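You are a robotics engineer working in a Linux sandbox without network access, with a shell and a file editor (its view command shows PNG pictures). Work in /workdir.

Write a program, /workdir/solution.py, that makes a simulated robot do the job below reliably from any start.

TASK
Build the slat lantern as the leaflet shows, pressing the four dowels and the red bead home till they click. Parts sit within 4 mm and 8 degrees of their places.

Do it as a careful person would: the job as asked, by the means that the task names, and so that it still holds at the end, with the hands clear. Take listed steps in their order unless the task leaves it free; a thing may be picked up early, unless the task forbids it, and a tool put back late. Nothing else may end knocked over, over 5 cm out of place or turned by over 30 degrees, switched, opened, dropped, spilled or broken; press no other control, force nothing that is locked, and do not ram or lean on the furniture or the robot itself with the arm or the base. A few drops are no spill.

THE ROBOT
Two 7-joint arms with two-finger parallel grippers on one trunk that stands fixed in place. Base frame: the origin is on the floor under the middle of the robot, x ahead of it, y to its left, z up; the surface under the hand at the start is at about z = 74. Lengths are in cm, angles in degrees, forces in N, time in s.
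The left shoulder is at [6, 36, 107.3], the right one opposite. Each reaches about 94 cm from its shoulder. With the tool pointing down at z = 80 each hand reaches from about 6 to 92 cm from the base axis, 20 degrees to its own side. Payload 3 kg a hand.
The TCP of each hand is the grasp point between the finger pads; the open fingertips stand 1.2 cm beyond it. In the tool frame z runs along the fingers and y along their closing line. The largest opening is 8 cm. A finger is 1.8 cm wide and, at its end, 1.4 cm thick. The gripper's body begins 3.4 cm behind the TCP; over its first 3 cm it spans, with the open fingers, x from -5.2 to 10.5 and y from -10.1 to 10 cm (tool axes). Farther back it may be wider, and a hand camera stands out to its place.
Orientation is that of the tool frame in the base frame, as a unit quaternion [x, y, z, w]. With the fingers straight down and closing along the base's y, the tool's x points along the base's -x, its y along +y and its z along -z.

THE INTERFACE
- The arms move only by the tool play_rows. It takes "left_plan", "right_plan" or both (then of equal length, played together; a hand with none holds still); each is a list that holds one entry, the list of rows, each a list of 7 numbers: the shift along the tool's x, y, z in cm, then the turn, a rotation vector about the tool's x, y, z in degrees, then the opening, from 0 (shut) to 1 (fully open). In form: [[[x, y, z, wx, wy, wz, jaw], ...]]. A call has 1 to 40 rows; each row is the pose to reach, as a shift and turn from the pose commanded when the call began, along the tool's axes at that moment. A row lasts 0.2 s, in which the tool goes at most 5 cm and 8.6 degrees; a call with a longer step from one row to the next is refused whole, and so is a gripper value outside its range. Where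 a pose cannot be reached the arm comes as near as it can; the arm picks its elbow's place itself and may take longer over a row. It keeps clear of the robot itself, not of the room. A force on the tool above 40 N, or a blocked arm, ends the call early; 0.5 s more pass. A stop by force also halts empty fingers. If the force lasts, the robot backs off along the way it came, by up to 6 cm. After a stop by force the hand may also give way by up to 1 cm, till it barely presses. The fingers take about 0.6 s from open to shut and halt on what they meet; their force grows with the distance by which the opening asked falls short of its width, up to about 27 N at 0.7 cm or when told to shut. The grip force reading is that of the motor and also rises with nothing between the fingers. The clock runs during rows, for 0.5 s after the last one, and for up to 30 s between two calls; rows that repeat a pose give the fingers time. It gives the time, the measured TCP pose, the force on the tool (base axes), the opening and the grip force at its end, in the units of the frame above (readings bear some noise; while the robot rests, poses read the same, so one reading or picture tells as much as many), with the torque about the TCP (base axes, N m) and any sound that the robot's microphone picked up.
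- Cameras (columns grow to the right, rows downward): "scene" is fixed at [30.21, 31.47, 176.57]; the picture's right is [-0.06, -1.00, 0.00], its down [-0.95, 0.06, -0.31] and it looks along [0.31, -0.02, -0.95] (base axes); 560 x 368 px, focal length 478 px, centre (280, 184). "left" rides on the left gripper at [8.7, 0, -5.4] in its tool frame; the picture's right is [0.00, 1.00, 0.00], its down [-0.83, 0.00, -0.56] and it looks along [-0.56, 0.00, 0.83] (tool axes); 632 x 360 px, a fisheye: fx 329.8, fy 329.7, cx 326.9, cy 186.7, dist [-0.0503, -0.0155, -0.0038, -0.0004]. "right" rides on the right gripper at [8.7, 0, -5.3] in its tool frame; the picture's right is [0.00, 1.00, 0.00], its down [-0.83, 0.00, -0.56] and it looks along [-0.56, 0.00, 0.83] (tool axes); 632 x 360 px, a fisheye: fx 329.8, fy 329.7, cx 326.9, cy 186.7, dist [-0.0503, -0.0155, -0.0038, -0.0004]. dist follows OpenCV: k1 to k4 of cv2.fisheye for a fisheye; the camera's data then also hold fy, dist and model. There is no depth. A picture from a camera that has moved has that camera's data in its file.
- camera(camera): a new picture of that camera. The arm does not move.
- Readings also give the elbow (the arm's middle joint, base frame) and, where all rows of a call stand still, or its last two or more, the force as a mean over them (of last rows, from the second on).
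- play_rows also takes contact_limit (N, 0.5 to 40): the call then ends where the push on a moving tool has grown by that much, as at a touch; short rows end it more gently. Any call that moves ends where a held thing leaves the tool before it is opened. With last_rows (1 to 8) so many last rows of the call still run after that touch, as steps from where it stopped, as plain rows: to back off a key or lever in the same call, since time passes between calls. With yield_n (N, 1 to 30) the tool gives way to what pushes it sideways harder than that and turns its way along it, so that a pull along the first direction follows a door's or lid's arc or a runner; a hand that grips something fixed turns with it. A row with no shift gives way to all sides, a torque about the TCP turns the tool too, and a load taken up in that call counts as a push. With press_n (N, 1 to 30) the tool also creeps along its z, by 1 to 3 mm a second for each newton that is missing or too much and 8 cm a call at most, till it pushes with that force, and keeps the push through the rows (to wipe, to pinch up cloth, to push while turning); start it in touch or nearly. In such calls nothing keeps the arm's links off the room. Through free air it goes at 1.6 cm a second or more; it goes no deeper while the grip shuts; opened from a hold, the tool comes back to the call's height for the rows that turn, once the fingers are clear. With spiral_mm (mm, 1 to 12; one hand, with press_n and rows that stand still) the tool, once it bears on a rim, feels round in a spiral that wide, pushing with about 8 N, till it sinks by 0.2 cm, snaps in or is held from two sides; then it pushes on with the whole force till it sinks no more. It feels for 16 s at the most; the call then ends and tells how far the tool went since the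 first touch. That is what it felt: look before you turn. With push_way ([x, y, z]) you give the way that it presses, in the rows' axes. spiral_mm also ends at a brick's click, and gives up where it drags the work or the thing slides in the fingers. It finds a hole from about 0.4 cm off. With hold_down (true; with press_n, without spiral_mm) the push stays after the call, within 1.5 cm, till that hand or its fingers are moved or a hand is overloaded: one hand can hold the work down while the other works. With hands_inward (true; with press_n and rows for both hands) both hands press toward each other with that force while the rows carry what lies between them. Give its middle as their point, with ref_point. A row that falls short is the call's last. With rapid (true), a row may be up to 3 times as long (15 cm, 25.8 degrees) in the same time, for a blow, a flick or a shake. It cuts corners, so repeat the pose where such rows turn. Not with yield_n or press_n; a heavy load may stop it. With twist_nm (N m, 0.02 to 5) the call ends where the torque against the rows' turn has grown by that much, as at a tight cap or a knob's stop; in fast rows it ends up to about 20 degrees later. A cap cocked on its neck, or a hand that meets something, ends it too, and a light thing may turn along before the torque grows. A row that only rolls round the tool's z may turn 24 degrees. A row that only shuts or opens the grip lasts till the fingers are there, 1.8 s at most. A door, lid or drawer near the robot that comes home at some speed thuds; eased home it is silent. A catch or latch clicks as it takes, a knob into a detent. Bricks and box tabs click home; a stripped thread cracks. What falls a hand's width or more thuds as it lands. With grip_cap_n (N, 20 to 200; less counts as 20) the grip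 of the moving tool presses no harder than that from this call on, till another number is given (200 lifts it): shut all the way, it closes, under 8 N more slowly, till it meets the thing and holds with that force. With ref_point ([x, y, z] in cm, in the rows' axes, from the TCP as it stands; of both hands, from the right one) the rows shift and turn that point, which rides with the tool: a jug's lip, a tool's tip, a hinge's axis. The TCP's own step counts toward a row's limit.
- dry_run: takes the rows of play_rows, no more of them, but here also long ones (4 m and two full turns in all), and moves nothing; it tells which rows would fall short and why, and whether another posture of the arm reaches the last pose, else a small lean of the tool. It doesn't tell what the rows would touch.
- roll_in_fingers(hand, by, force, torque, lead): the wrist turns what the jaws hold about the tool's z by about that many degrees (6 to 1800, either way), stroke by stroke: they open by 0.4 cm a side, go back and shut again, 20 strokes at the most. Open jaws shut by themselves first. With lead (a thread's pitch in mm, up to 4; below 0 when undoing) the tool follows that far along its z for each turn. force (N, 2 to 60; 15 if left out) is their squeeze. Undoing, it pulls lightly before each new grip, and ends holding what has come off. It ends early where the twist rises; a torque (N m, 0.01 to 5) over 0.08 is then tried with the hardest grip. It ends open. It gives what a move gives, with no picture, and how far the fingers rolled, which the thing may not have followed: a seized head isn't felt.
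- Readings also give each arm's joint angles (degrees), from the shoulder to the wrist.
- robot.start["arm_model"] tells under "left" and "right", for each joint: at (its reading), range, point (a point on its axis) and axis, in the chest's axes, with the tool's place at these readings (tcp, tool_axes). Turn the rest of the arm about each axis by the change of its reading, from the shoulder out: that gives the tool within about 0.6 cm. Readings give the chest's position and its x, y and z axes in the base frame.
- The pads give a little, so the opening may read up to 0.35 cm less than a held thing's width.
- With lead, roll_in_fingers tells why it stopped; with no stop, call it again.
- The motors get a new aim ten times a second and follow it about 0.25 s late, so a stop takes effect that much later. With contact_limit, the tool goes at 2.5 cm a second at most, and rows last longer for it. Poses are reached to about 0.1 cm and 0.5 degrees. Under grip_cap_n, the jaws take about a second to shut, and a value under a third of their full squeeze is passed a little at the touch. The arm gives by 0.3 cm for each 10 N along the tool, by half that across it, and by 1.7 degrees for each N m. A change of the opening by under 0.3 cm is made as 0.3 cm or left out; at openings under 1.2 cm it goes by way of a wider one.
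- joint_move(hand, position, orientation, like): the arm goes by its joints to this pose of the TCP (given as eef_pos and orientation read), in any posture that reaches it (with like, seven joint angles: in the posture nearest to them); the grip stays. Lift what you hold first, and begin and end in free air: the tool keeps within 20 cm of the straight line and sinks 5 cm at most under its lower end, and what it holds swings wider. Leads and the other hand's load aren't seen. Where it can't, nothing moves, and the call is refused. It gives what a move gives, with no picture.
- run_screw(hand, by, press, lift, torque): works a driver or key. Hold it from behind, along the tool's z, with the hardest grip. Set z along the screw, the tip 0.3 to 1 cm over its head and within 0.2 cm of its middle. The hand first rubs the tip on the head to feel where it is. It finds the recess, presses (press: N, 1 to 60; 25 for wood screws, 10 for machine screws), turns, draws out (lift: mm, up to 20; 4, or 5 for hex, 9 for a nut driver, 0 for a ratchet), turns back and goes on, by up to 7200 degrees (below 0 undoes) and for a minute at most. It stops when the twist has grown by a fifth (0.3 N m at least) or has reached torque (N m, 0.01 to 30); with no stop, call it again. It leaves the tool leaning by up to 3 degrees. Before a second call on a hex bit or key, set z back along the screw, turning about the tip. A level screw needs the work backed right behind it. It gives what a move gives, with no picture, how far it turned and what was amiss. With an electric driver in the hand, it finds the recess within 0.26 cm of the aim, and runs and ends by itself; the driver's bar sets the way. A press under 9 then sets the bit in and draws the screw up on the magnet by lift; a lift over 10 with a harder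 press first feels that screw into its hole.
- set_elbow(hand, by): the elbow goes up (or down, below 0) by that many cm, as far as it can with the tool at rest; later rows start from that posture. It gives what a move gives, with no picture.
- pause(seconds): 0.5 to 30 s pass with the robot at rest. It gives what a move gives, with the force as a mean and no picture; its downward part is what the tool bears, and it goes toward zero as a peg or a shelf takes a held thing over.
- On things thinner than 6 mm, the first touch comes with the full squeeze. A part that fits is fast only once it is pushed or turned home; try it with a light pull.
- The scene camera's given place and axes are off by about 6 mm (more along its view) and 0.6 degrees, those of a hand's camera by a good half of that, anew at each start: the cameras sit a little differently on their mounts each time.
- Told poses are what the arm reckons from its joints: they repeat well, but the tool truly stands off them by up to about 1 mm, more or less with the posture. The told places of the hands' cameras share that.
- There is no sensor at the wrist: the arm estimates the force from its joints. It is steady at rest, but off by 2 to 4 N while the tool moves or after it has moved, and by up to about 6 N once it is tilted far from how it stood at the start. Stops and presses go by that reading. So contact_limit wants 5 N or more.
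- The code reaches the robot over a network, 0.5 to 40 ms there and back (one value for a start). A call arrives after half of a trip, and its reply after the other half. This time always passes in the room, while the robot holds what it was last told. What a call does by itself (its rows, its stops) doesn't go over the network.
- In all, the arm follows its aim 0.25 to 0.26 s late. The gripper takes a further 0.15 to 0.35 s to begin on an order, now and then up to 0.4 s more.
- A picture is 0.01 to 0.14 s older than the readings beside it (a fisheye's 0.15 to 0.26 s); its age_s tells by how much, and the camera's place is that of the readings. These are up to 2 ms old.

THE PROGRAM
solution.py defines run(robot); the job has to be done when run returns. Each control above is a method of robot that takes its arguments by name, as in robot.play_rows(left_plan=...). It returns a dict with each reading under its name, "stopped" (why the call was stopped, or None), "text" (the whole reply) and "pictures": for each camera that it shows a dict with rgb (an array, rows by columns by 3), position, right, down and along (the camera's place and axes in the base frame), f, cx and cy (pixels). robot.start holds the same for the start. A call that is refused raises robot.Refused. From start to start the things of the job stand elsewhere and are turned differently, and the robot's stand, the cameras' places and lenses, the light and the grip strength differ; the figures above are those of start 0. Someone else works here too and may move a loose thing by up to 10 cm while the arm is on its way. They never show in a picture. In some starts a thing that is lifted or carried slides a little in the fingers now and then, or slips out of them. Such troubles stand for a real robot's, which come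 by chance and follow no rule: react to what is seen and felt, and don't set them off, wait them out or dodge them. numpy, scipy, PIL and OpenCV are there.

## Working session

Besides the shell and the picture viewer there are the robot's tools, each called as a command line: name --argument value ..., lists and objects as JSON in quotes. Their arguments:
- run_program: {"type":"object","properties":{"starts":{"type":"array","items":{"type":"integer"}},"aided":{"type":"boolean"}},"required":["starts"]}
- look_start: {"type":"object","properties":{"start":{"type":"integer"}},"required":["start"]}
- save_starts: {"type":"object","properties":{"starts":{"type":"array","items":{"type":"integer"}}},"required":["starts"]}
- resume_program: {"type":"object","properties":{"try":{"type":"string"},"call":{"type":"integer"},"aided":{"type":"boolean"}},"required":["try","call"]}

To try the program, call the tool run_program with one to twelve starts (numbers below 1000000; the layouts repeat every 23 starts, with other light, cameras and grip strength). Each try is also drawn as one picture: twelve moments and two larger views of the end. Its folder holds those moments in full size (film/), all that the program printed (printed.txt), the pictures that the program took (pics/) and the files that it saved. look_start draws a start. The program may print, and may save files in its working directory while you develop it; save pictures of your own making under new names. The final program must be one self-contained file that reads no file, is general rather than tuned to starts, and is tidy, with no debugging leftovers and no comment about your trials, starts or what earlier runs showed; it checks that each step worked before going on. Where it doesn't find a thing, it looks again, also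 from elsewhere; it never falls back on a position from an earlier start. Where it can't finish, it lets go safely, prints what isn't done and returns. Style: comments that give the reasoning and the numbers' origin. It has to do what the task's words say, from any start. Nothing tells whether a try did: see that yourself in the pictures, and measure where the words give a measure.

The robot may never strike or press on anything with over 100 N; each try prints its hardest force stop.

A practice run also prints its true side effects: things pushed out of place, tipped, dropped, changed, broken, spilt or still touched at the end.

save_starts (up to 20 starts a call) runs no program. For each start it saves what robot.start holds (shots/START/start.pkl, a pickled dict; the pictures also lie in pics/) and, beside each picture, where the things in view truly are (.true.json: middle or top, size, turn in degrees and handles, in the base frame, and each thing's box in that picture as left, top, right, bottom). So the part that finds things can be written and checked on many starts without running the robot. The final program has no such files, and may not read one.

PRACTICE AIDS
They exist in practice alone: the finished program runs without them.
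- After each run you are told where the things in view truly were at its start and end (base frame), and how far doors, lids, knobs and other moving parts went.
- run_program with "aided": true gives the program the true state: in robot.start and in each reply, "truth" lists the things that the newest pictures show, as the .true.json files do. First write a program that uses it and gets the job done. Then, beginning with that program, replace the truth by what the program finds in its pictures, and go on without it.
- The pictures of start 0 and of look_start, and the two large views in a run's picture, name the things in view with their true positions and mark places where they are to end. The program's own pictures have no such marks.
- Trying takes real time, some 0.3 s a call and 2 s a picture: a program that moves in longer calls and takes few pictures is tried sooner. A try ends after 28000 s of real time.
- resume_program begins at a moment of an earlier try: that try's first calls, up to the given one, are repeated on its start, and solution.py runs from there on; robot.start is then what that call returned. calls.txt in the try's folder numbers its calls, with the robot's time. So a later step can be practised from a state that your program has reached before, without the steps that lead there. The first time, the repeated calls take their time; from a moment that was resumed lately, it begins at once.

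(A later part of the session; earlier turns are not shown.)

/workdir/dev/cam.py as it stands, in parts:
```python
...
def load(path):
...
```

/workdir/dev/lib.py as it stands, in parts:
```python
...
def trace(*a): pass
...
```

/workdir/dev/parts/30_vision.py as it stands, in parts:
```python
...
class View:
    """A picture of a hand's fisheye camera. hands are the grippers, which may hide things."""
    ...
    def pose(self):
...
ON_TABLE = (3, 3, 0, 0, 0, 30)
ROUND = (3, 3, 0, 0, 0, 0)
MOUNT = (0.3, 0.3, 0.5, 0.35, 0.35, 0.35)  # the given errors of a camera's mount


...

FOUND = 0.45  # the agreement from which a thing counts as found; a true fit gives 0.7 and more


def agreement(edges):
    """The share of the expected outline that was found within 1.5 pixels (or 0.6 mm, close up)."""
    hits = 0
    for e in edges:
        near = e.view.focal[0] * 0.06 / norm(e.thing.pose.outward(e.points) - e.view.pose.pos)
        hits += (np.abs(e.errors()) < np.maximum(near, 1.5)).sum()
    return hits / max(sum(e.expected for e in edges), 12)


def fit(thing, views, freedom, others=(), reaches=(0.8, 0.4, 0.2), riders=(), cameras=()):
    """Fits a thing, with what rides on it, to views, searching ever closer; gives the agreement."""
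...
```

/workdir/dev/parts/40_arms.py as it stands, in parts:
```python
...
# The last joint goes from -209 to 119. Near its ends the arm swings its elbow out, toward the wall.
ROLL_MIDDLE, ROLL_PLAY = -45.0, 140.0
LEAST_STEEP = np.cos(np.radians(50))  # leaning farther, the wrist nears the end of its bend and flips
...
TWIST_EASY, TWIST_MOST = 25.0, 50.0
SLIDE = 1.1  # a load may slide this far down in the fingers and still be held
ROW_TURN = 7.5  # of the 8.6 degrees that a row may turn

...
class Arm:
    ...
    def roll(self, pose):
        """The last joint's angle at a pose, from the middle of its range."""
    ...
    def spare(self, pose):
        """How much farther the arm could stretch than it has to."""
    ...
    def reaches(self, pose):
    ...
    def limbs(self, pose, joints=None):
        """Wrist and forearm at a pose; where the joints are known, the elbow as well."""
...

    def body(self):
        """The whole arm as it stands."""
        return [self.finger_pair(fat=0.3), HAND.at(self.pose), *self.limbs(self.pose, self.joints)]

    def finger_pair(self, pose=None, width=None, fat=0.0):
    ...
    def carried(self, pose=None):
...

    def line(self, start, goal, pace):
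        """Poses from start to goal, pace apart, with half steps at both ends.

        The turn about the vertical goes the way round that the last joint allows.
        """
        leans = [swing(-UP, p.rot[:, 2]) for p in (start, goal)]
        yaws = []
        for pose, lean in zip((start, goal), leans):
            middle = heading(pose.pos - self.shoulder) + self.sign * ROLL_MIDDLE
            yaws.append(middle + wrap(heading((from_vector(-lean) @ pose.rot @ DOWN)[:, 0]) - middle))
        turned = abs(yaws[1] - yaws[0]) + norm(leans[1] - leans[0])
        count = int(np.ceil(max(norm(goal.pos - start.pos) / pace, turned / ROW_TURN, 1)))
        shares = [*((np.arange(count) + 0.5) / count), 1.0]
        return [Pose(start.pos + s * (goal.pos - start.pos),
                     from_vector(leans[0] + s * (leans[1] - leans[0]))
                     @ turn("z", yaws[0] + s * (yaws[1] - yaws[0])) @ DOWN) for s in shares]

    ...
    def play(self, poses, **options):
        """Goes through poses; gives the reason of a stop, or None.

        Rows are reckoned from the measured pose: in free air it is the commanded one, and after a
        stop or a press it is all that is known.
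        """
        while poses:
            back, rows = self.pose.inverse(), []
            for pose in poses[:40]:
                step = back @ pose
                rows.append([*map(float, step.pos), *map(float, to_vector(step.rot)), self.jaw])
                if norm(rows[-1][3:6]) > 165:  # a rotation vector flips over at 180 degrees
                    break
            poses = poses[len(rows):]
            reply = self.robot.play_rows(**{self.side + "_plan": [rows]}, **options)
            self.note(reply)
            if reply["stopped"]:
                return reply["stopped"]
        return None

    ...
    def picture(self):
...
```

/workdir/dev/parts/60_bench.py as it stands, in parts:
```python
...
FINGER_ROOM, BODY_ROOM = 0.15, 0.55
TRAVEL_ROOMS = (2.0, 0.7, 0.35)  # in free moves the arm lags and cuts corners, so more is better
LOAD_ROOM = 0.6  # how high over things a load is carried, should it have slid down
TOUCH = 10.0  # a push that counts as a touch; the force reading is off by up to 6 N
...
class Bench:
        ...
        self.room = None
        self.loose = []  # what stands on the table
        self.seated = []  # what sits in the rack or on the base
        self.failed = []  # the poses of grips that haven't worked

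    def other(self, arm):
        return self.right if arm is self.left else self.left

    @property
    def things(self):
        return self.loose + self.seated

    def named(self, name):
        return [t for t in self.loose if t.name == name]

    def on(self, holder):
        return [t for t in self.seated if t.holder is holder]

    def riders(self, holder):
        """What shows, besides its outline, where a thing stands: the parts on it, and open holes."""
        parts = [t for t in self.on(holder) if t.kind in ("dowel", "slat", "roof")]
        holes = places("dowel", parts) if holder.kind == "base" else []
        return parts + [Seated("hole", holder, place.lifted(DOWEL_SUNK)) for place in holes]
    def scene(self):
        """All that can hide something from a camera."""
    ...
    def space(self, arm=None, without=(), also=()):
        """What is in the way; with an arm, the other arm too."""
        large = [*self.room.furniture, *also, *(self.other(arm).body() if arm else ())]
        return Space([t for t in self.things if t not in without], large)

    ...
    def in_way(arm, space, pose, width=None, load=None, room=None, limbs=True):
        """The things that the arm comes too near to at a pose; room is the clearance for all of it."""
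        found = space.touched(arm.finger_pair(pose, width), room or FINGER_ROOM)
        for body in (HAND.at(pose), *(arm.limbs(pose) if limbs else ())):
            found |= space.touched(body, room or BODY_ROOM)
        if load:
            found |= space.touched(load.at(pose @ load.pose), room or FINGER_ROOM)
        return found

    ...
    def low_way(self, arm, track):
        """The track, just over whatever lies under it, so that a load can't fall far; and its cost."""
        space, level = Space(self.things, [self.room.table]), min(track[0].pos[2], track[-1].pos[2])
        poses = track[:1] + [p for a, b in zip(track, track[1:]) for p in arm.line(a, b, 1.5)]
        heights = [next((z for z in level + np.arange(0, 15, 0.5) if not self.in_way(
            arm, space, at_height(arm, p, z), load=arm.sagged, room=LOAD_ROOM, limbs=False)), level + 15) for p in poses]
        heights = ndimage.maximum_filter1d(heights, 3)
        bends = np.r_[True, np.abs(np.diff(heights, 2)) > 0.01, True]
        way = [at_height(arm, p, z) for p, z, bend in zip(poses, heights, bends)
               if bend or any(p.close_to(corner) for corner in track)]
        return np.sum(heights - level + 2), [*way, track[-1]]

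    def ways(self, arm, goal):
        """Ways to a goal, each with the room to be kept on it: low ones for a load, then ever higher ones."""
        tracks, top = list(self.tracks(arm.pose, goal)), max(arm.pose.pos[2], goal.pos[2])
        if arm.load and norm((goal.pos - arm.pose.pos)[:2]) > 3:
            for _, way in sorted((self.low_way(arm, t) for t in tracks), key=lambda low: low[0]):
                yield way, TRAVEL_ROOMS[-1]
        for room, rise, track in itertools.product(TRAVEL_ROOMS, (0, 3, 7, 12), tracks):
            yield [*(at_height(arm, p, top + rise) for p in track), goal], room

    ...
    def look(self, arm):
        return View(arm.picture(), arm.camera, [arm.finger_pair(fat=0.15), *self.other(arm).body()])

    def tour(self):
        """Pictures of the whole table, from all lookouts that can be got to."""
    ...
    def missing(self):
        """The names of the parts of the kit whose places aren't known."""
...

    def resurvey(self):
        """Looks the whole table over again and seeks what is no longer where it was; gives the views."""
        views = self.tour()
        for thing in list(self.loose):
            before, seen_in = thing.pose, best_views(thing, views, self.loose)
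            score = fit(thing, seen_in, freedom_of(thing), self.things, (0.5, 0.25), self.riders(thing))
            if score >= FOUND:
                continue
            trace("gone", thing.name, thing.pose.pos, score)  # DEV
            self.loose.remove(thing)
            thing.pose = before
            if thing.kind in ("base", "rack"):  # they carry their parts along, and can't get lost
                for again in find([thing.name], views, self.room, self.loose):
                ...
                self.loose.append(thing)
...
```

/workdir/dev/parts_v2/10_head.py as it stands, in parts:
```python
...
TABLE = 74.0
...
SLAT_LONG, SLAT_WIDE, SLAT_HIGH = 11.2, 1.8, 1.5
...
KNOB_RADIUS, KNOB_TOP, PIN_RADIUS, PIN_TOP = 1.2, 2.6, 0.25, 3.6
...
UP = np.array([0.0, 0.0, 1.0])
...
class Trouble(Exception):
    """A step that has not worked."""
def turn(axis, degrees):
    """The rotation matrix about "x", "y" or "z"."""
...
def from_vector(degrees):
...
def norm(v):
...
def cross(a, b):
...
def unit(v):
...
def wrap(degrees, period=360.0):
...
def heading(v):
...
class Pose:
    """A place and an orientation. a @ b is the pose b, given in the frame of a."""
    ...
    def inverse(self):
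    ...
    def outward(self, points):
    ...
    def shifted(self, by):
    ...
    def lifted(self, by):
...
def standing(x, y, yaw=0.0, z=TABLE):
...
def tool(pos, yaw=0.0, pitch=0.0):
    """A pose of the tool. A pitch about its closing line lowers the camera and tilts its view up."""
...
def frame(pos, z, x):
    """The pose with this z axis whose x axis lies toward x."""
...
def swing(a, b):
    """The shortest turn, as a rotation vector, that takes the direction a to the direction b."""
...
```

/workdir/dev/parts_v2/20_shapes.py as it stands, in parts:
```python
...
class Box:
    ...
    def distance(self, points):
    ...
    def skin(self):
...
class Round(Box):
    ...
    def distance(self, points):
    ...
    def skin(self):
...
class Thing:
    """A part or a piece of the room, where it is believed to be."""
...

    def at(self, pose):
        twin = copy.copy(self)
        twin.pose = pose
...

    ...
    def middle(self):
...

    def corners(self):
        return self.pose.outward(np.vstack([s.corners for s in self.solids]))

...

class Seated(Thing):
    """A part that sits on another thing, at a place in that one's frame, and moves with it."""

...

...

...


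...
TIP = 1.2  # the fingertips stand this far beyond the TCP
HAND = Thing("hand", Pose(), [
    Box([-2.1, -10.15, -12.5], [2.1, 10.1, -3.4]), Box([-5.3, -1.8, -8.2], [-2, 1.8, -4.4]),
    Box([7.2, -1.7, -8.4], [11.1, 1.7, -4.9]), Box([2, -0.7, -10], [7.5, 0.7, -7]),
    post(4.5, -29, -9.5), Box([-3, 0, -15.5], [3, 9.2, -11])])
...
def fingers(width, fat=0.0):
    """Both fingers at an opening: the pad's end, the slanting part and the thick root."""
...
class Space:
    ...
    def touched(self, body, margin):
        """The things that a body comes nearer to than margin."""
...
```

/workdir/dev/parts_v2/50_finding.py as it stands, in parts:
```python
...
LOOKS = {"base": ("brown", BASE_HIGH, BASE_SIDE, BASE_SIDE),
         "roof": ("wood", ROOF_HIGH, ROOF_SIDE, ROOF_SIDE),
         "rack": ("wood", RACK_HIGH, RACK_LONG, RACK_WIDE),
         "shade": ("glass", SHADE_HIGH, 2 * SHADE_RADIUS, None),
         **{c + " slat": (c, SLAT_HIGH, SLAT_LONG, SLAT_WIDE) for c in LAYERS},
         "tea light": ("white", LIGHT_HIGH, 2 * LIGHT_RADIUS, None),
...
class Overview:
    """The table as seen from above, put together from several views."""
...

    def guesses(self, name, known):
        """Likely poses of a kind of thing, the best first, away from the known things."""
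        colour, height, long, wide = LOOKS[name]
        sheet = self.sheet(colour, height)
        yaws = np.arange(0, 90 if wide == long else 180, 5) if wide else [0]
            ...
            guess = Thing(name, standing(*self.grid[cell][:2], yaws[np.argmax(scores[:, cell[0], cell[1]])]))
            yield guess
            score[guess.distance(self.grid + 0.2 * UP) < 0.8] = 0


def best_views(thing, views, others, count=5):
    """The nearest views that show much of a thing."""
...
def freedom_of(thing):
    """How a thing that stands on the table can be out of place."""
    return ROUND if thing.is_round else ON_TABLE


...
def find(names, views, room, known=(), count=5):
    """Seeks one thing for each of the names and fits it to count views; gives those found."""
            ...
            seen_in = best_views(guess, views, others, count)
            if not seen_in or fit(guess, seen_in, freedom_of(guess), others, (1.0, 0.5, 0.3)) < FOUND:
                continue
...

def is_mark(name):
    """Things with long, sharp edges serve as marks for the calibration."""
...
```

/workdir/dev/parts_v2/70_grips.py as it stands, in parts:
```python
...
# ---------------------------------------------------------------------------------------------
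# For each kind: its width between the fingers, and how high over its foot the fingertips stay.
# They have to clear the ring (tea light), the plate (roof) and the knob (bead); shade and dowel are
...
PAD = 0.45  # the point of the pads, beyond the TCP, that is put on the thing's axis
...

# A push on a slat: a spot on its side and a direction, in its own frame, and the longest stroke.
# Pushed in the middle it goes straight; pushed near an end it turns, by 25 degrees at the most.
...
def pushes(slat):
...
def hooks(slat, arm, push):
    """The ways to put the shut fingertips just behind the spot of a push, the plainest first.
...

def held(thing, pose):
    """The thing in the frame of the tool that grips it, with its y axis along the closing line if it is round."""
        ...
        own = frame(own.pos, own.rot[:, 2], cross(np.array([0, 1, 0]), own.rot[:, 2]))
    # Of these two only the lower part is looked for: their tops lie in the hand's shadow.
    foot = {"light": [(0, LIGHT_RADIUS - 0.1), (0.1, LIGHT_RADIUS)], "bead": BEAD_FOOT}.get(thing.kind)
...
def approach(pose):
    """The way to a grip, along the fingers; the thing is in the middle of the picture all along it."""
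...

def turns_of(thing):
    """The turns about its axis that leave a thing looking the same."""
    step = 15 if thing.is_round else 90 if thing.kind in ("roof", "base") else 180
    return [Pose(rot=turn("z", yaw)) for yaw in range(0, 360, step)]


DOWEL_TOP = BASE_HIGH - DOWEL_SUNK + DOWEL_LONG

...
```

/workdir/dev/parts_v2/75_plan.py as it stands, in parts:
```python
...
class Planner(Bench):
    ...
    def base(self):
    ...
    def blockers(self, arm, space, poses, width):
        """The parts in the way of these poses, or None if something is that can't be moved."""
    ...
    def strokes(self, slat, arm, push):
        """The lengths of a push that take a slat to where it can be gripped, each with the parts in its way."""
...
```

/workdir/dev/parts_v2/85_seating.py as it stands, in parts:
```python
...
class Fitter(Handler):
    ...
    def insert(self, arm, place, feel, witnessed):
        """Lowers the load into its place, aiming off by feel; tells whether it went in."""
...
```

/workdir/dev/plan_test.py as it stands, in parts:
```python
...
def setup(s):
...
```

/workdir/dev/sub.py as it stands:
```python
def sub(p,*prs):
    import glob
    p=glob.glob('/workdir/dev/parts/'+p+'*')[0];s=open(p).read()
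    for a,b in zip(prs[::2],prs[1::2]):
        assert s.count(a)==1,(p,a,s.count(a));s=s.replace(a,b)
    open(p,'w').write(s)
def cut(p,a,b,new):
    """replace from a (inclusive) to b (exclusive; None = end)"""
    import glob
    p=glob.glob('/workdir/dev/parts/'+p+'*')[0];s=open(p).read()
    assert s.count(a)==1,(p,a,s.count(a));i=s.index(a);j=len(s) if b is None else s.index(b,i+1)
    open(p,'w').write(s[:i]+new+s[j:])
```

View /workdir/v/a.png

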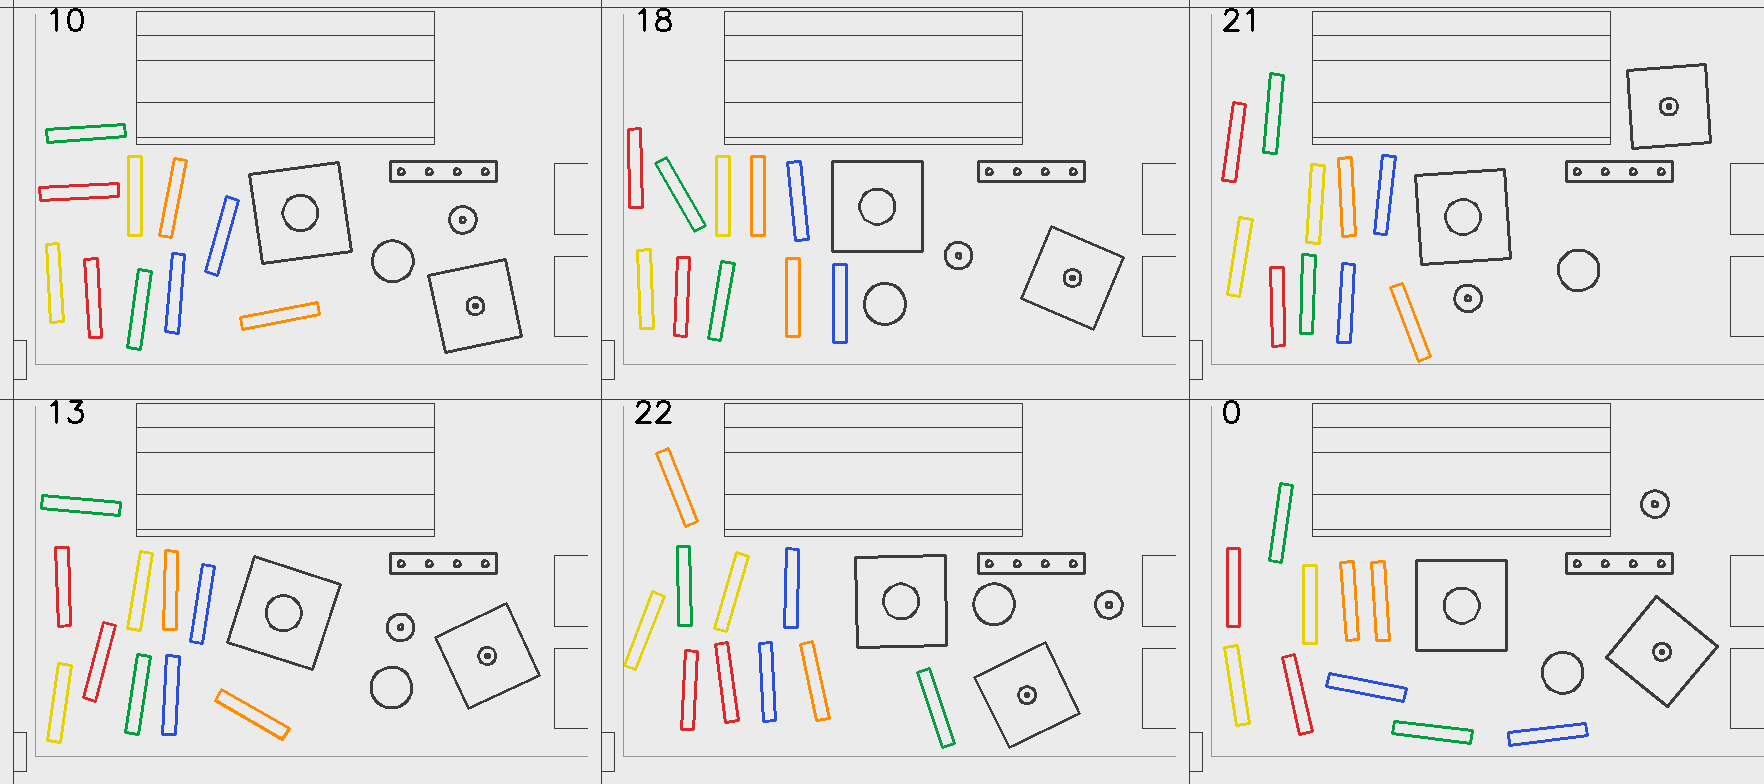

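```bash
cd /workdir && cat > dev/why.py <<'E'
import sys; sys.path.insert(0,'/workdir/dev')
from plan_test import *
def parts(P,A,sp,pose,w):
    out=[]
    for n,b,r in [('fing',A.finger_pair(pose,w),FINGER_ROOM)]+[(k,Thing('h',pose,[s]),BODY_ROOM) for k,s in zip('body box cam stalk link knob'.split(),HAND.solids)]+[(l.name,l,BODY_ROOM) for l in A.limbs(pose)]:
        for t in sp.touched(b,r):
            d=min(t.distance(b.skin()).min(),b.distance(t.skin()).min());out.append(f'{n}/{t.name}:{d:.1f}')
    return out
def hard(s,name,xy):
    P=setup(s);t=min(P.named(name),key=lambda t:norm(t.pose.pos[:2]-xy));P.loose=[x for x in P.loose if x is t or x.kind!='slat'];return P,t
if __name__=='__main__':
  for s,name,xy in ((10,'yellow slat',(63,49)),(18,'red slat',(80,50))):
    P,t=hard(s,name,xy);A=P.left;sp=P.space();print(s,t.pose.pos,t.pose.yaw)
    A.reaches0=A.reaches;A.reaches=lambda p:True
    for pu in pushes(t):
        w=t.pose.rot@pu.way
        if w[1]>-.95 or (s==18 and t.pose.outward(pu.spot)[0]>81): continue
        for h in hooks(t,A,pu):
            yaw=heading(-h.pose.rot[:,0])
            if abs(wrap(yaw-90))<8 and h.pitch in(16,24,32):
                print(' ',pu.spot[0],h.pitch,f'spare {A.spare(h.pose):.1f} roll {A.roll(h.pose):.0f}',parts(P,A,sp,h.pose,0),parts(P,A,sp,approach(h.pose)[0],0))
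E
python3 dev/why.py
```

```text
10 [63.6 49.  74. ] 3.0000000000000004
  0.0 16 spare 20.0 roll 132 ['box/wall:0.0'] []
  0.0 24 spare 20.0 roll 137 [] []
  0.0 32 spare 19.9 roll 141 [] []
  -4.5 16 spare 24.3 roll 132 ['box/wall:0.2'] []
  -4.5 24 spare 24.4 roll 137 [] []
  -4.5 32 spare 24.2 roll 142 [] []
  4.5 16 spare 15.6 roll 132 ['box/wall:-0.2'] []
  4.5 24 spare 15.7 roll 137 [] []
  4.5 32 spare 15.5 roll 141 [] []
18 [80.  50.1 74. ] 1.0
  0.0 16 spare 4.0 roll 131 ['box/wall:-1.0'] []
  0.0 24 spare 4.2 roll 134 ['box/wall:-0.1'] []
  0.0 32 spare 4.1 roll 138 [] []
  -4.5 16 spare 8.4 roll 130 ['box/wall:-1.0'] []
  -4.5 24 spare 8.6 roll 134 ['box/wall:-0.1'] []
  -4.5 32 spare 8.5 roll 138 [] []
```

```bash
cd /workdir && sed -i 's/ROLL_MIDDLE, ROLL_PLAY = -45.0, 140.0/ROLL_MIDDLE, ROLL_PLAY = -45.0, 150.0/' dev/parts/40_arms.py && cat > /tmp/a.py <<'E'
import sys; sys.path.insert(0,'/workdir/dev')
from why import *
for s,name,xy in ((10,'yellow slat',(63,49)),(18,'red slat',(80,50)),(21,'red slat',(83,48)),(13,'green slat',(88,45)),(22,'orange slat',(90,54))):
    P,t=hard(s,name,xy);A=P.left;sp=P.space();rest=P.space(without=[t]);print(s,t.pose.pos,t.pose.yaw)
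    for pu in pushes(t):
        w=t.pose.rot@pu.way
        H=hooks(t,A,pu);ok=[h for h in H if P.blockers(A,sp,approach(h.pose)[::-1],0)==set()]
        if not ok: continue
        far=[]
        for h in ok:
            d=next((d for d in np.arange(.5,13,.5) if P.blockers(A,rest,[h.pose.shifted(w*d)],0)!=set() or not A.reaches(h.pose.shifted(w*d))),13);far.append((d,h.offset,h.pitch))
        print('  at',t.pose.outward(pu.spot)[:2].round(),'way',w[:2].round(1),len(H),len(ok),'far',sorted(far)[::-1][:2],'need',[(l,len(b)) for l,b in P.strokes(t,A,pu)])
E
python3 /tmp/a.py 2>&1 | sed 's/np.float64//g'
```

```text
10 [63.6 49.  74. ] 3.0000000000000004
  at [64. 48.] way [-0.1  1. ] 220 23 far [((5.0), 0, 24), ((4.0), 345, 24)] need []
  at [64. 50.] way [ 0.1 -1. ] 222 2 far [(13, 180, 24), ((11.0), 180, 32)] need [((5.5), 0)]
  at [64. 48.] way [0.4 0.9] 220 23 far [((5.5), 345, 24), ((5.5), 0, 24)] need []
  at [64. 50.] way [-0.4 -0.9] 222 2 far [(13, 180, 24), ((10.5), 180, 32)] need [((6.5), 0)]
  at [64. 48.] way [-0.5  0.9] 220 23 far [((5.5), 0, 24), ((4.5), 345, 24)] need []
  at [64. 50.] way [ 0.5 -0.9] 222 2 far [(13, 180, 32), (13, 180, 24)] need [((6.5), 0)]
  at [59. 48.] way [-0.1  1. ] 221 16 far [((5.0), 0, 24), ((4.5), 0, 16)] need []
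  at [59. 50.] way [ 0.1 -1. ] 221 3 far [(13, 180, 24), (13, 165, 32)] need []
  at [68. 48.] way [-0.1  1. ] 221 22 far [((5.0), 345, 24), ((4.5), 0, 24)] need []
  at [68. 50.] way [ 0.1 -1. ] 221 3 far [(13, 180, 24), (13, 165, 32)] need []
  at [58. 49.] way [1.  0.1] 221 6 far [(13, 90, 32), (13, 90, 24)] need []
  at [69. 49.] way [-1.  -0.1] 214 11 far [(13, 285, 16), (13, 285, 8)] need []
18 [80.  50.1 74. ] 1.0
  at [80. 49.] way [-0.  1.] 163 14 far [((4.0), 345, 24), ((4.0), 0, 24)] need []
  at [80. 51.] way [ 0. -1.] 155 1 far [((6.0), 180, 32)] need [((6.5), 0)]
  at [80. 49.] way [0.4 0.9] 163 14 far [((4.5), 345, 24), ((4.5), 0, 24)] need []
  at [80. 51.] way [-0.4 -0.9] 155 1 far [((11.5), 180, 32)] need [((7.5), 0)]
  at [80. 49.] way [-0.4  0.9] 163 14 far [((4.5), 345, 24), ((4.5), 0, 24)] need []
  at [80. 51.] way [ 0.4 -0.9] 155 1 far [((3.0), 180, 32)] need [((7.5), 0)]
  at [76. 49.] way [-0.  1.] 193 16 far [((4.0), 345, 24), ((4.0), 0, 24)] need []
  at [75. 51.] way [ 0. -1.] 189 1 far [((10.0), 180, 32)] need []
  at [85. 49.] way [-0.  1.] 102 2 far [((3.0), 345, 16), ((1.0), 330, 8)] need []
  at [74. 50.] way [1. 0.] 204 7 far [(13, 75, 24), (13, 75, 16)] need []
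21 [83.7 48.5 74. ] -8.0
  at [84. 48.] way [0.1 1. ] 134 6 far [((4.5), 0, 16), ((3.5), 345, 8)] need []
  at [84. 49.] way [-0.1 -1. ] 87 1 far [((4.5), 180, 24)] need [((5.5), 0)]
  at [84. 48.] way [0.5 0.8] 134 6 far [((3.0), 0, 16), ((3.0), 0, 8)] need []
  at [84. 49.] way [-0.5 -0.8] 87 1 far [((5.0), 180, 24)] need [((5.5), 0)]
  at [84. 48.] way [-0.3  1. ] 134 6 far [((4.5), 0, 16), ((4.0), 15, 8)] need []
  at [84. 49.] way [ 0.3 -1. ] 87 1 far [((0.5), 180, 24)] need [((6.5), 0)]
  at [79. 48.] way [0.1 1. ] 167 14 far [((5.0), 15, 24), ((4.5), 0, 24)] need []
  at [79. 50.] way [-0.1 -1. ] 160 3 far [((6.5), 180, 24), ((5.0), 180, 32)] need []
  at [78. 49.] way [ 1.  -0.1] 186 8 far [((11.0), 75, 16), ((8.5), 90, 16)] need []
13 [87.8 45.2 74. ] 85.0
  at [87. 41.] way [ 1.  -0.1] 116 7 far [((1.0), 180, -24), ((1.0), 0, 24)] need []
  at [87. 50.] way [ 1.  -0.1] 68 1 far [((1.0), 75, 16)] need []
22 [90.4 54.1 74. ] -158.0
  at [85. 52.] way [0.9 0.4] 106 10 far [((4.0), 315, 16), ((3.5), 315, 24)] need []
```

```bash
cd /workdir && cat > /tmp/a.py <<'E'
import sys; sys.path.insert(0,'/workdir/dev')
from why import *
for s,name,xy in ((21,'red slat',(83,48)),(13,'green slat',(88,45)),(22,'orange slat',(90,54))):
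    P,t=hard(s,name,xy);A=P.left;sp=P.space();print(s,t.pose.pos,t.pose.yaw);ok=[];near=[]
    for flip,off,pitch,skew,lean in itertools.product((0,180),(-4.3,-3,-1.5,0,1.5,3,4.3),range(-44,45,8),(0,-15,15,-30,30,-40,40),(0,-6,6,-12,12)):
        gap=.4;w=1.8/np.cos(np.radians(skew))+1.8*abs(np.tan(np.radians(skew)))+1.2*abs(np.tan(np.radians(lean)))+2*gap
        p=tool(t.pose.outward([off,0,0]),t.pose.yaw+flip+skew,pitch)@Pose(rot=turn('x',lean))@Pose([0,0,-PAD])
        f=A.finger_pair(p,w);p=p.lifted(TABLE+.25-f.corners()[:,2].min())
        if not A.reaches(p): continue
        if P.blockers(A,sp,approach(p)[::-1]+[p.lifted(1)],w)==set(): ok.append((abs(skew)/10+abs(lean)/4+abs(pitch)/20,flip,off,pitch,skew,lean,round(A.spare(p),1),round(p.pos[2]-74,2)))
        elif s==13 and len(near)<400: 
            q=parts(P,A,sp,p,w)
            if q: near.append((min(float(k.split(':')[1]) for k in q),flip,off,pitch,skew,lean,q))
    print(len(ok),*sorted(ok)[:6],sep='\n  ');print(*sorted(near)[::-1][:4],sep='\n  ')
E
python3 /tmp/a.py 2>&1 | sed 's/np.float64//g'
```

```text
21 [83.7 48.5 74. ] -8.0
0

13 [87.8 45.2 74. ] 85.0
10
  (4.7, 0, -1.5, 4, -15, 12, (1.0), (2.13))
  (4.7, 0, 0, 4, -15, 12, (0.7), (2.13))
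  (4.7, 0, 1.5, 4, -15, 12, (0.3), (2.13))
  (5.1, 0, 1.5, 12, -15, 12, (1.3), (2.22))
  (5.1, 0, 3, 12, -15, 12, (1.0), (2.22))
  (6.2, 0, 0, 4, -30, 12, (0.4), (2.21))
(0.3, 0, 1.5, 20, -15, 12, ['body/leaflet:0.3', 'cam/leaflet:0.4'])
  (0.3, 0, 1.5, 12, -30, 6, ['body/leaflet:0.3'])
  (0.3, 0, -4.3, -12, 0, 12, ['cam/leaflet:0.3'])
  (0.2, 0, -3, -4, -15, 12, ['body/stand:0.2', 'body/stand:0.2'])
22 [90.4 54.1 74. ] -158.0
1
  (6.9, 180, 4.3, 28, -40, -6, (4.2), (2.08))
```

```bash
cd /workdir && cp -r dev/parts dev/parts_v3 && cat > /tmp/e.py <<'E'
import sys; sys.path.insert(0,'/workdir/dev')
from sub import *
# ---- shapes
sub('20','''    def at(self, pose):
        twin''','''    @property
    def stands(self):
        """Whether it stands on the table as it should."""
        return self.pose.tilt < 0.5 and abs(self.pose.pos[2] - TABLE) < 0.05

    def at(self, pose):
        twin''',
'''    def corners(self):
        return self.pose.outward(np.vstack''','''    def rolled(self, degrees):
        """The turn about its own x axis, through its middle."""
        return Pose(self.centre, turn("x", degrees)) @ Pose(-self.centre)

    def corners(self):
        return self.pose.outward(np.vstack''')
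# ---- arms
cut('40','''    @property
    def sagged(self):''','    def line(self','')
sub('40','''SLIDE = 1.1  # a load may slide this far down in the fingers and still be held
''','',
'''        return [self.finger_pair(fat=0.3), HAND.at(self.pose), *self.limbs(self.pose, self.joints)]''',
'''        load = [self.carried()] if self.load else []
        return [self.finger_pair(fat=0.3), HAND.at(self.pose), *self.limbs(self.pose, self.joints), *load]''',
'''            reply = self.robot.play_rows(**{self.side + "_plan": [rows]}, **options)
''','''            try:
                reply = self.robot.play_rows(**{self.side + "_plan": [rows]}, **options)
            except self.robot.Refused as refusal:
                raise Trouble(f"a move of the {self.side} hand was refused ({refusal})") from None
''',
'''    def body(self):
        """The whole arm as it stands."""''','''    def body(self):
        """The whole arm as it stands, with its load."""''')
s=open('/workdir/dev/parts/60_bench.py').read().replace('arm.sagged','arm.load');open('/workdir/dev/parts/60_bench.py','w').write(s)
sub('60','''LOAD_ROOM = 0.6  #''','''SLIDE = 1.1  # a load may slide this far down in the fingers and still be held
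LOAD_ROOM = 0.6  #''',
'found |= space.touched(load.at(pose @ load.pose), room or FINGER_ROOM)','found |= space.touched(load.at((pose @ load.pose).lifted(-SLIDE)), room or FINGER_ROOM)',
'''        return View(arm.picture(), arm.camera, [arm.finger_pair(fat=0.15), *self.other(arm).body()])''',
'''        return View(arm.picture(), arm.camera, [arm.finger_pair(fat=0.15), *self.other(arm).body()])''')
sub('40','''        load = [self.carried()] if self.load else []
        return [self.finger_pair(fat=0.3), HAND.at(self.pose), *self.limbs(self.pose, self.joints), *load]''',
'''        return [self.finger_pair(fat=0.3), HAND.at(self.pose), *self.limbs(self.pose, self.joints)]''',
'''"""The whole arm as it stands, with its load."""''','''"""The whole arm as it stands."""''')
sub('60','''        large = [*self.room.furniture, *also, *(self.other(arm).body() if arm else ())]
''','''        large, other = [*self.room.furniture, *also], arm and self.other(arm)
        if other:
            large += other.body() + ([other.carried()] if other.load else [])
''')
cut('60','    def resurvey(self):',None,'''    def is_there(self, thing, views, reaches=(0.5, 0.25)):
        """Fits a thing, and what rides on it, to the best of the views; tells whether it is there."""
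        before, seen_in = thing.pose, best_views(thing, views, self.loose)
        score = fit(thing, seen_in, freedom_of(thing), self.scene(), reaches, self.riders(thing))
        trace("refit", thing.name, score, thing.pose.pos - before.pos, wrap(thing.pose.yaw - before.yaw))  # DEV
        if score < enough(thing):
            thing.pose = before
        return score >= enough(thing)

    def seek_base(self, base, views):
        """Finds a base that has been shifted, by the uppermost flat part on it."""
        top = [base, *(t for t in self.on(base) if t.kind in ("slat", "roof"))][-1]
        before, place = base.pose, base.pose.inverse() @ top.pose
        guesses = Overview(views, self.room).guesses(top.name, [], place.pos[2])
        for pose in (g.pose @ t @ place.inverse() for g in guesses for t in turns_of(top)):
            base.pose = standing(*pose.pos[:2], pose.yaw)
            if abs(wrap(pose.yaw - before.yaw)) <= 45 and self.is_there(base, views, (1.0, 0.5, 0.25)):
                return
        base.pose = before

    def resurvey(self):
        """Looks the whole table over again and seeks what is no longer where it was; gives the views."""
        views = self.tour()
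        for thing in [t for t in self.loose if t.kind != "rack" and not self.is_there(t, views)]:
            trace("gone", thing.name, thing.pose.pos)  # DEV
            if thing.kind == "base":
                self.seek_base(thing, views)
            else:
                self.loose.remove(thing)
        for name in self.missing():
            found = find_anyhow(name, views, self.room, self.things)
            trace("missing", name, found and found.pose, found and found.pose.tilt)  # DEV
            self.loose += [found] if found else []
        return views
''')
sub('30','''

def agreement(edges):''','''

def enough(thing):
    """The agreement from which a thing counts as found; the glass's edges are faint."""
    return 0.3 if thing.kind == "shade" else FOUND


def agreement(edges):''','''# the agreement from which a thing counts as found; a true fit gives 0.7 and more''','''# a true fit gives an agreement of 0.7 and more''',
'''ROUND = (3, 3, 0, 0, 0, 0)
''','''ROUND = (3, 3, 0, 0, 0, 0)
FALLEN = (0.5, 0.5, 0.5, 5, 5, 5)
''')
sub('50','''    def guesses(self, name, known):
        """Likely poses of a kind of thing, the best first, away from the known things."""
        colour, height, long, wide = LOOKS[name]
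        sheet = self.sheet(colour, height)''','''    def guesses(self, name, known, rise=0.0):
        """Likely poses of a kind of thing that stands at some rise, the best first, away from known things."""
        colour, height, long, wide = LOOKS[name]
        sheet = self.sheet(colour, rise + height)''',
'''            yield guess
''','''            yield guess.at(guess.pose.lifted(rise))
''',
'''    """How a thing that stands on the table can be out of place."""
    return ROUND if thing.is_round else ON_TABLE''','''    """How a thing can be out of place."""
    return FALLEN if not thing.stands else ROUND if thing.is_round else ON_TABLE''',
'''others, (1.0, 0.5, 0.3)) < FOUND:''','''others, (1.0, 0.5, 0.3)) < enough(guess):''',
'''def is_mark(name):''','''def find_anyhow(name, views, room, known):
    return next(iter(find([name], views, room, known)), None)


def is_mark(name):''')
# ---- grips
cut('70','# For each kind: its width','# A push on a slat:','''# How high over a standing thing's foot the fingertips stay. They have to clear the ring (tea light),
# the plate (roof) and the knob (bead); shade and dowel are held at the top.
FLOORS = {"slat": 0.3, "light": 0.8, "shade": 4.2, "dowel": 7.6, "roof": 0.9, "bead": 0.45}
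PRESSED = ("dowel", "bead")
PAD = 0.45  # the point of the pads, beyond the TCP, that is put on the thing's axis
HOVER = 6.5  # a hand looks from this high over its grip; a whole slat is in view from there
ACROSS = np.array([0.0, 1.0, 0.0])  # the closing line, in the tool frame

Grip = namedtuple("Grip", "cost pose opening pitch offset")


def width_of(load):
    """How wide a load is between the fingers."""
    if load.kind == "slat":
        return SLAT_WIDE if abs(load.pose.rot[1, 1]) > 0.7 else SLAT_HIGH
    return 2 * (KNOB_RADIUS if load.kind == "roof" else load.high[0])


def pinch(spot, yaw, pitch, lean=0.0, opening=0.0):
    """The tool's pose with the pads over a spot and the lowest corner of the fingertips level with it."""
    pose = tool(spot, yaw, pitch) @ Pose(rot=turn("x", lean))
    return pose.lifted(np.abs(pose.rot[2]) @ [0.9, opening / 2 + 1.4, TIP - PAD]) @ Pose([0, 0, -PAD])


def grip_spots(thing, bearing):
    """Where the fingertips may go on a thing, by their offset from its middle; and the hand's yaws."""
    if thing.kind != "slat" and thing.pose.tilt < 8:
        return {0: thing.pose.outward(UP * FLOORS[thing.kind])}, bearing + np.arange(0, 360, 15)
    x, y, z = thing.pose.rot.T
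    if thing.kind == "slat":
        along, across, depth = x, min(y, z, key=lambda face: abs(face[2])), SLAT_HIGH / 2 - FLOORS["slat"]
    else:
        along, across, depth = z, cross(UP, z), min(thing.high[0] - 0.18, 0.6)
    offsets = (0, -1, 1, -2, 2, -3, 3, -4, 4, -4.7, 4.7) if thing.kind in ("slat", "dowel") else (0,)
    return {d: thing.middle + d * along - depth * UP for d in offsets}, heading(across) + np.array([90, -90])


def grips(thing, arm, askew=False):
    """The ways in which an arm could reach and grip a thing, the plainest first.

    A pitch about the closing line adds reach and takes the hand away from what stands beside the
    thing; so does a grip off a slat's middle. In a tight corner the closing line may also be askew
    or lean, for the pads turn a slat square as they shut.
    """
    bearing, found = heading(thing.pose.pos - arm.shoulder), []
    spots, yaws = grip_spots(thing, bearing)
    width = width_of(held(thing, tool(thing.middle, yaws[0])))
    slants = itertools.product((0, -15, 15, -30, 30, -40, 40), (0, -6, 6, -12, 12)) if askew else [(0, 0)]
    for (skew, lean), yaw, offset, pitch in itertools.product(slants, yaws, spots, (0, *range(-44, 45, 8))):
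        slopes = np.abs(np.tan(np.radians([skew, lean])))
        span = width * np.hypot(1, slopes[0]) + slopes @ [1.8, 1.2]
        pose = pinch(spots[offset], yaw + skew, pitch, lean, span + 0.8)
        if arm.reaches(pose):
            cost = abs(pitch) / 12 + 0.8 * abs(offset) + abs(wrap(yaw - bearing)) / 70
            cost += abs(skew) / 10 + abs(lean) / 4 + max(0, 2 - arm.spare(pose)) / 2
            found += [Grip(cost + extra, pose, span + 2 * gap, pitch, offset)
                      for gap, extra in ([(0.4, 0)] if askew else [(0.75, 0), (0.4, 0.4), (0.25, 1.5)])]
    return sorted(found, key=lambda grip: grip.cost)


''')
cut('70','def held(thing, pose):','    # Of these two only','''def held(thing, pose, width=None):
    """The thing in the frame of the tool that grips it: the pads turn it square and draw it to their middle.

    A round thing's y axis is laid along the closing line. The width, if given, tells by which faces
    a slat is held.
    """
    own = pose.inverse() @ thing.pose
    x, y, z = own.rot.T
    if thing.kind == "slat":
        flat = abs(y[1]) > abs(z[1]) if width is None else width > (SLAT_WIDE + SLAT_HIGH) / 2 - 0.06
        face = y if flat else z
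    else:
        face = unit(ACROSS - z * z[1])
    own = Pose([0, 0, PAD], from_vector(swing(face * np.sign(face[1]), ACROSS))) @ own.shifted([0, 0, -PAD])
    own = own.shifted(-ACROSS * own.outward(thing.centre)[1])
    if thing.is_round:
        own = frame(own.pos, own.rot[:, 2], cross(ACROSS, own.rot[:, 2]))
''')
sub('70','''    step = 15 if thing.is_round else 90 if thing.kind in ("roof", "base") else 180
    return [Pose(rot=turn("z", yaw)) for yaw in range(0, 360, step)]


''','')
sub('70','''def turns_of(thing):
    """The turns about its axis that leave a thing looking the same."""
''','')
sub('20','''class Seated(Thing):''','''def turns_of(thing):
    """The turns about its axis that leave a thing looking the same."""
    step = 15 if thing.is_round else 90 if thing.kind in ("roof", "base") else 180
    return [Pose(rot=turn("z", yaw)) for yaw in range(0, 360, step)]


class Seated(Thing):''')
E
python3 /tmp/e.py; grep -n "GRIPS\|upright(" dev/parts/*.py
```

```text
dev/parts/70_grips.py:177:def upright(pose):
dev/parts/75_plan.py:26:        return all(t in self.loose and t.kind in GRIPS for t in things)
dev/parts/75_plan.py:40:        opening = GRIPS[load.kind][0] + 0.8
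dev/parts/75_plan.py:72:        other, opening = self.other(arm), GRIPS[load.kind][0] + 0.8
dev/parts/80_hands.py:6:    return -0.5 < arm.width - GRIPS[load.kind][0] < 0.25
dev/parts/80_hands.py:112:        self.let_go(arm, GRIPS[thing.kind][0] + 0.8)
dev/parts/85_seating.py:158:        self.let_go(arm, GRIPS[kind][0] + 0.8)
```

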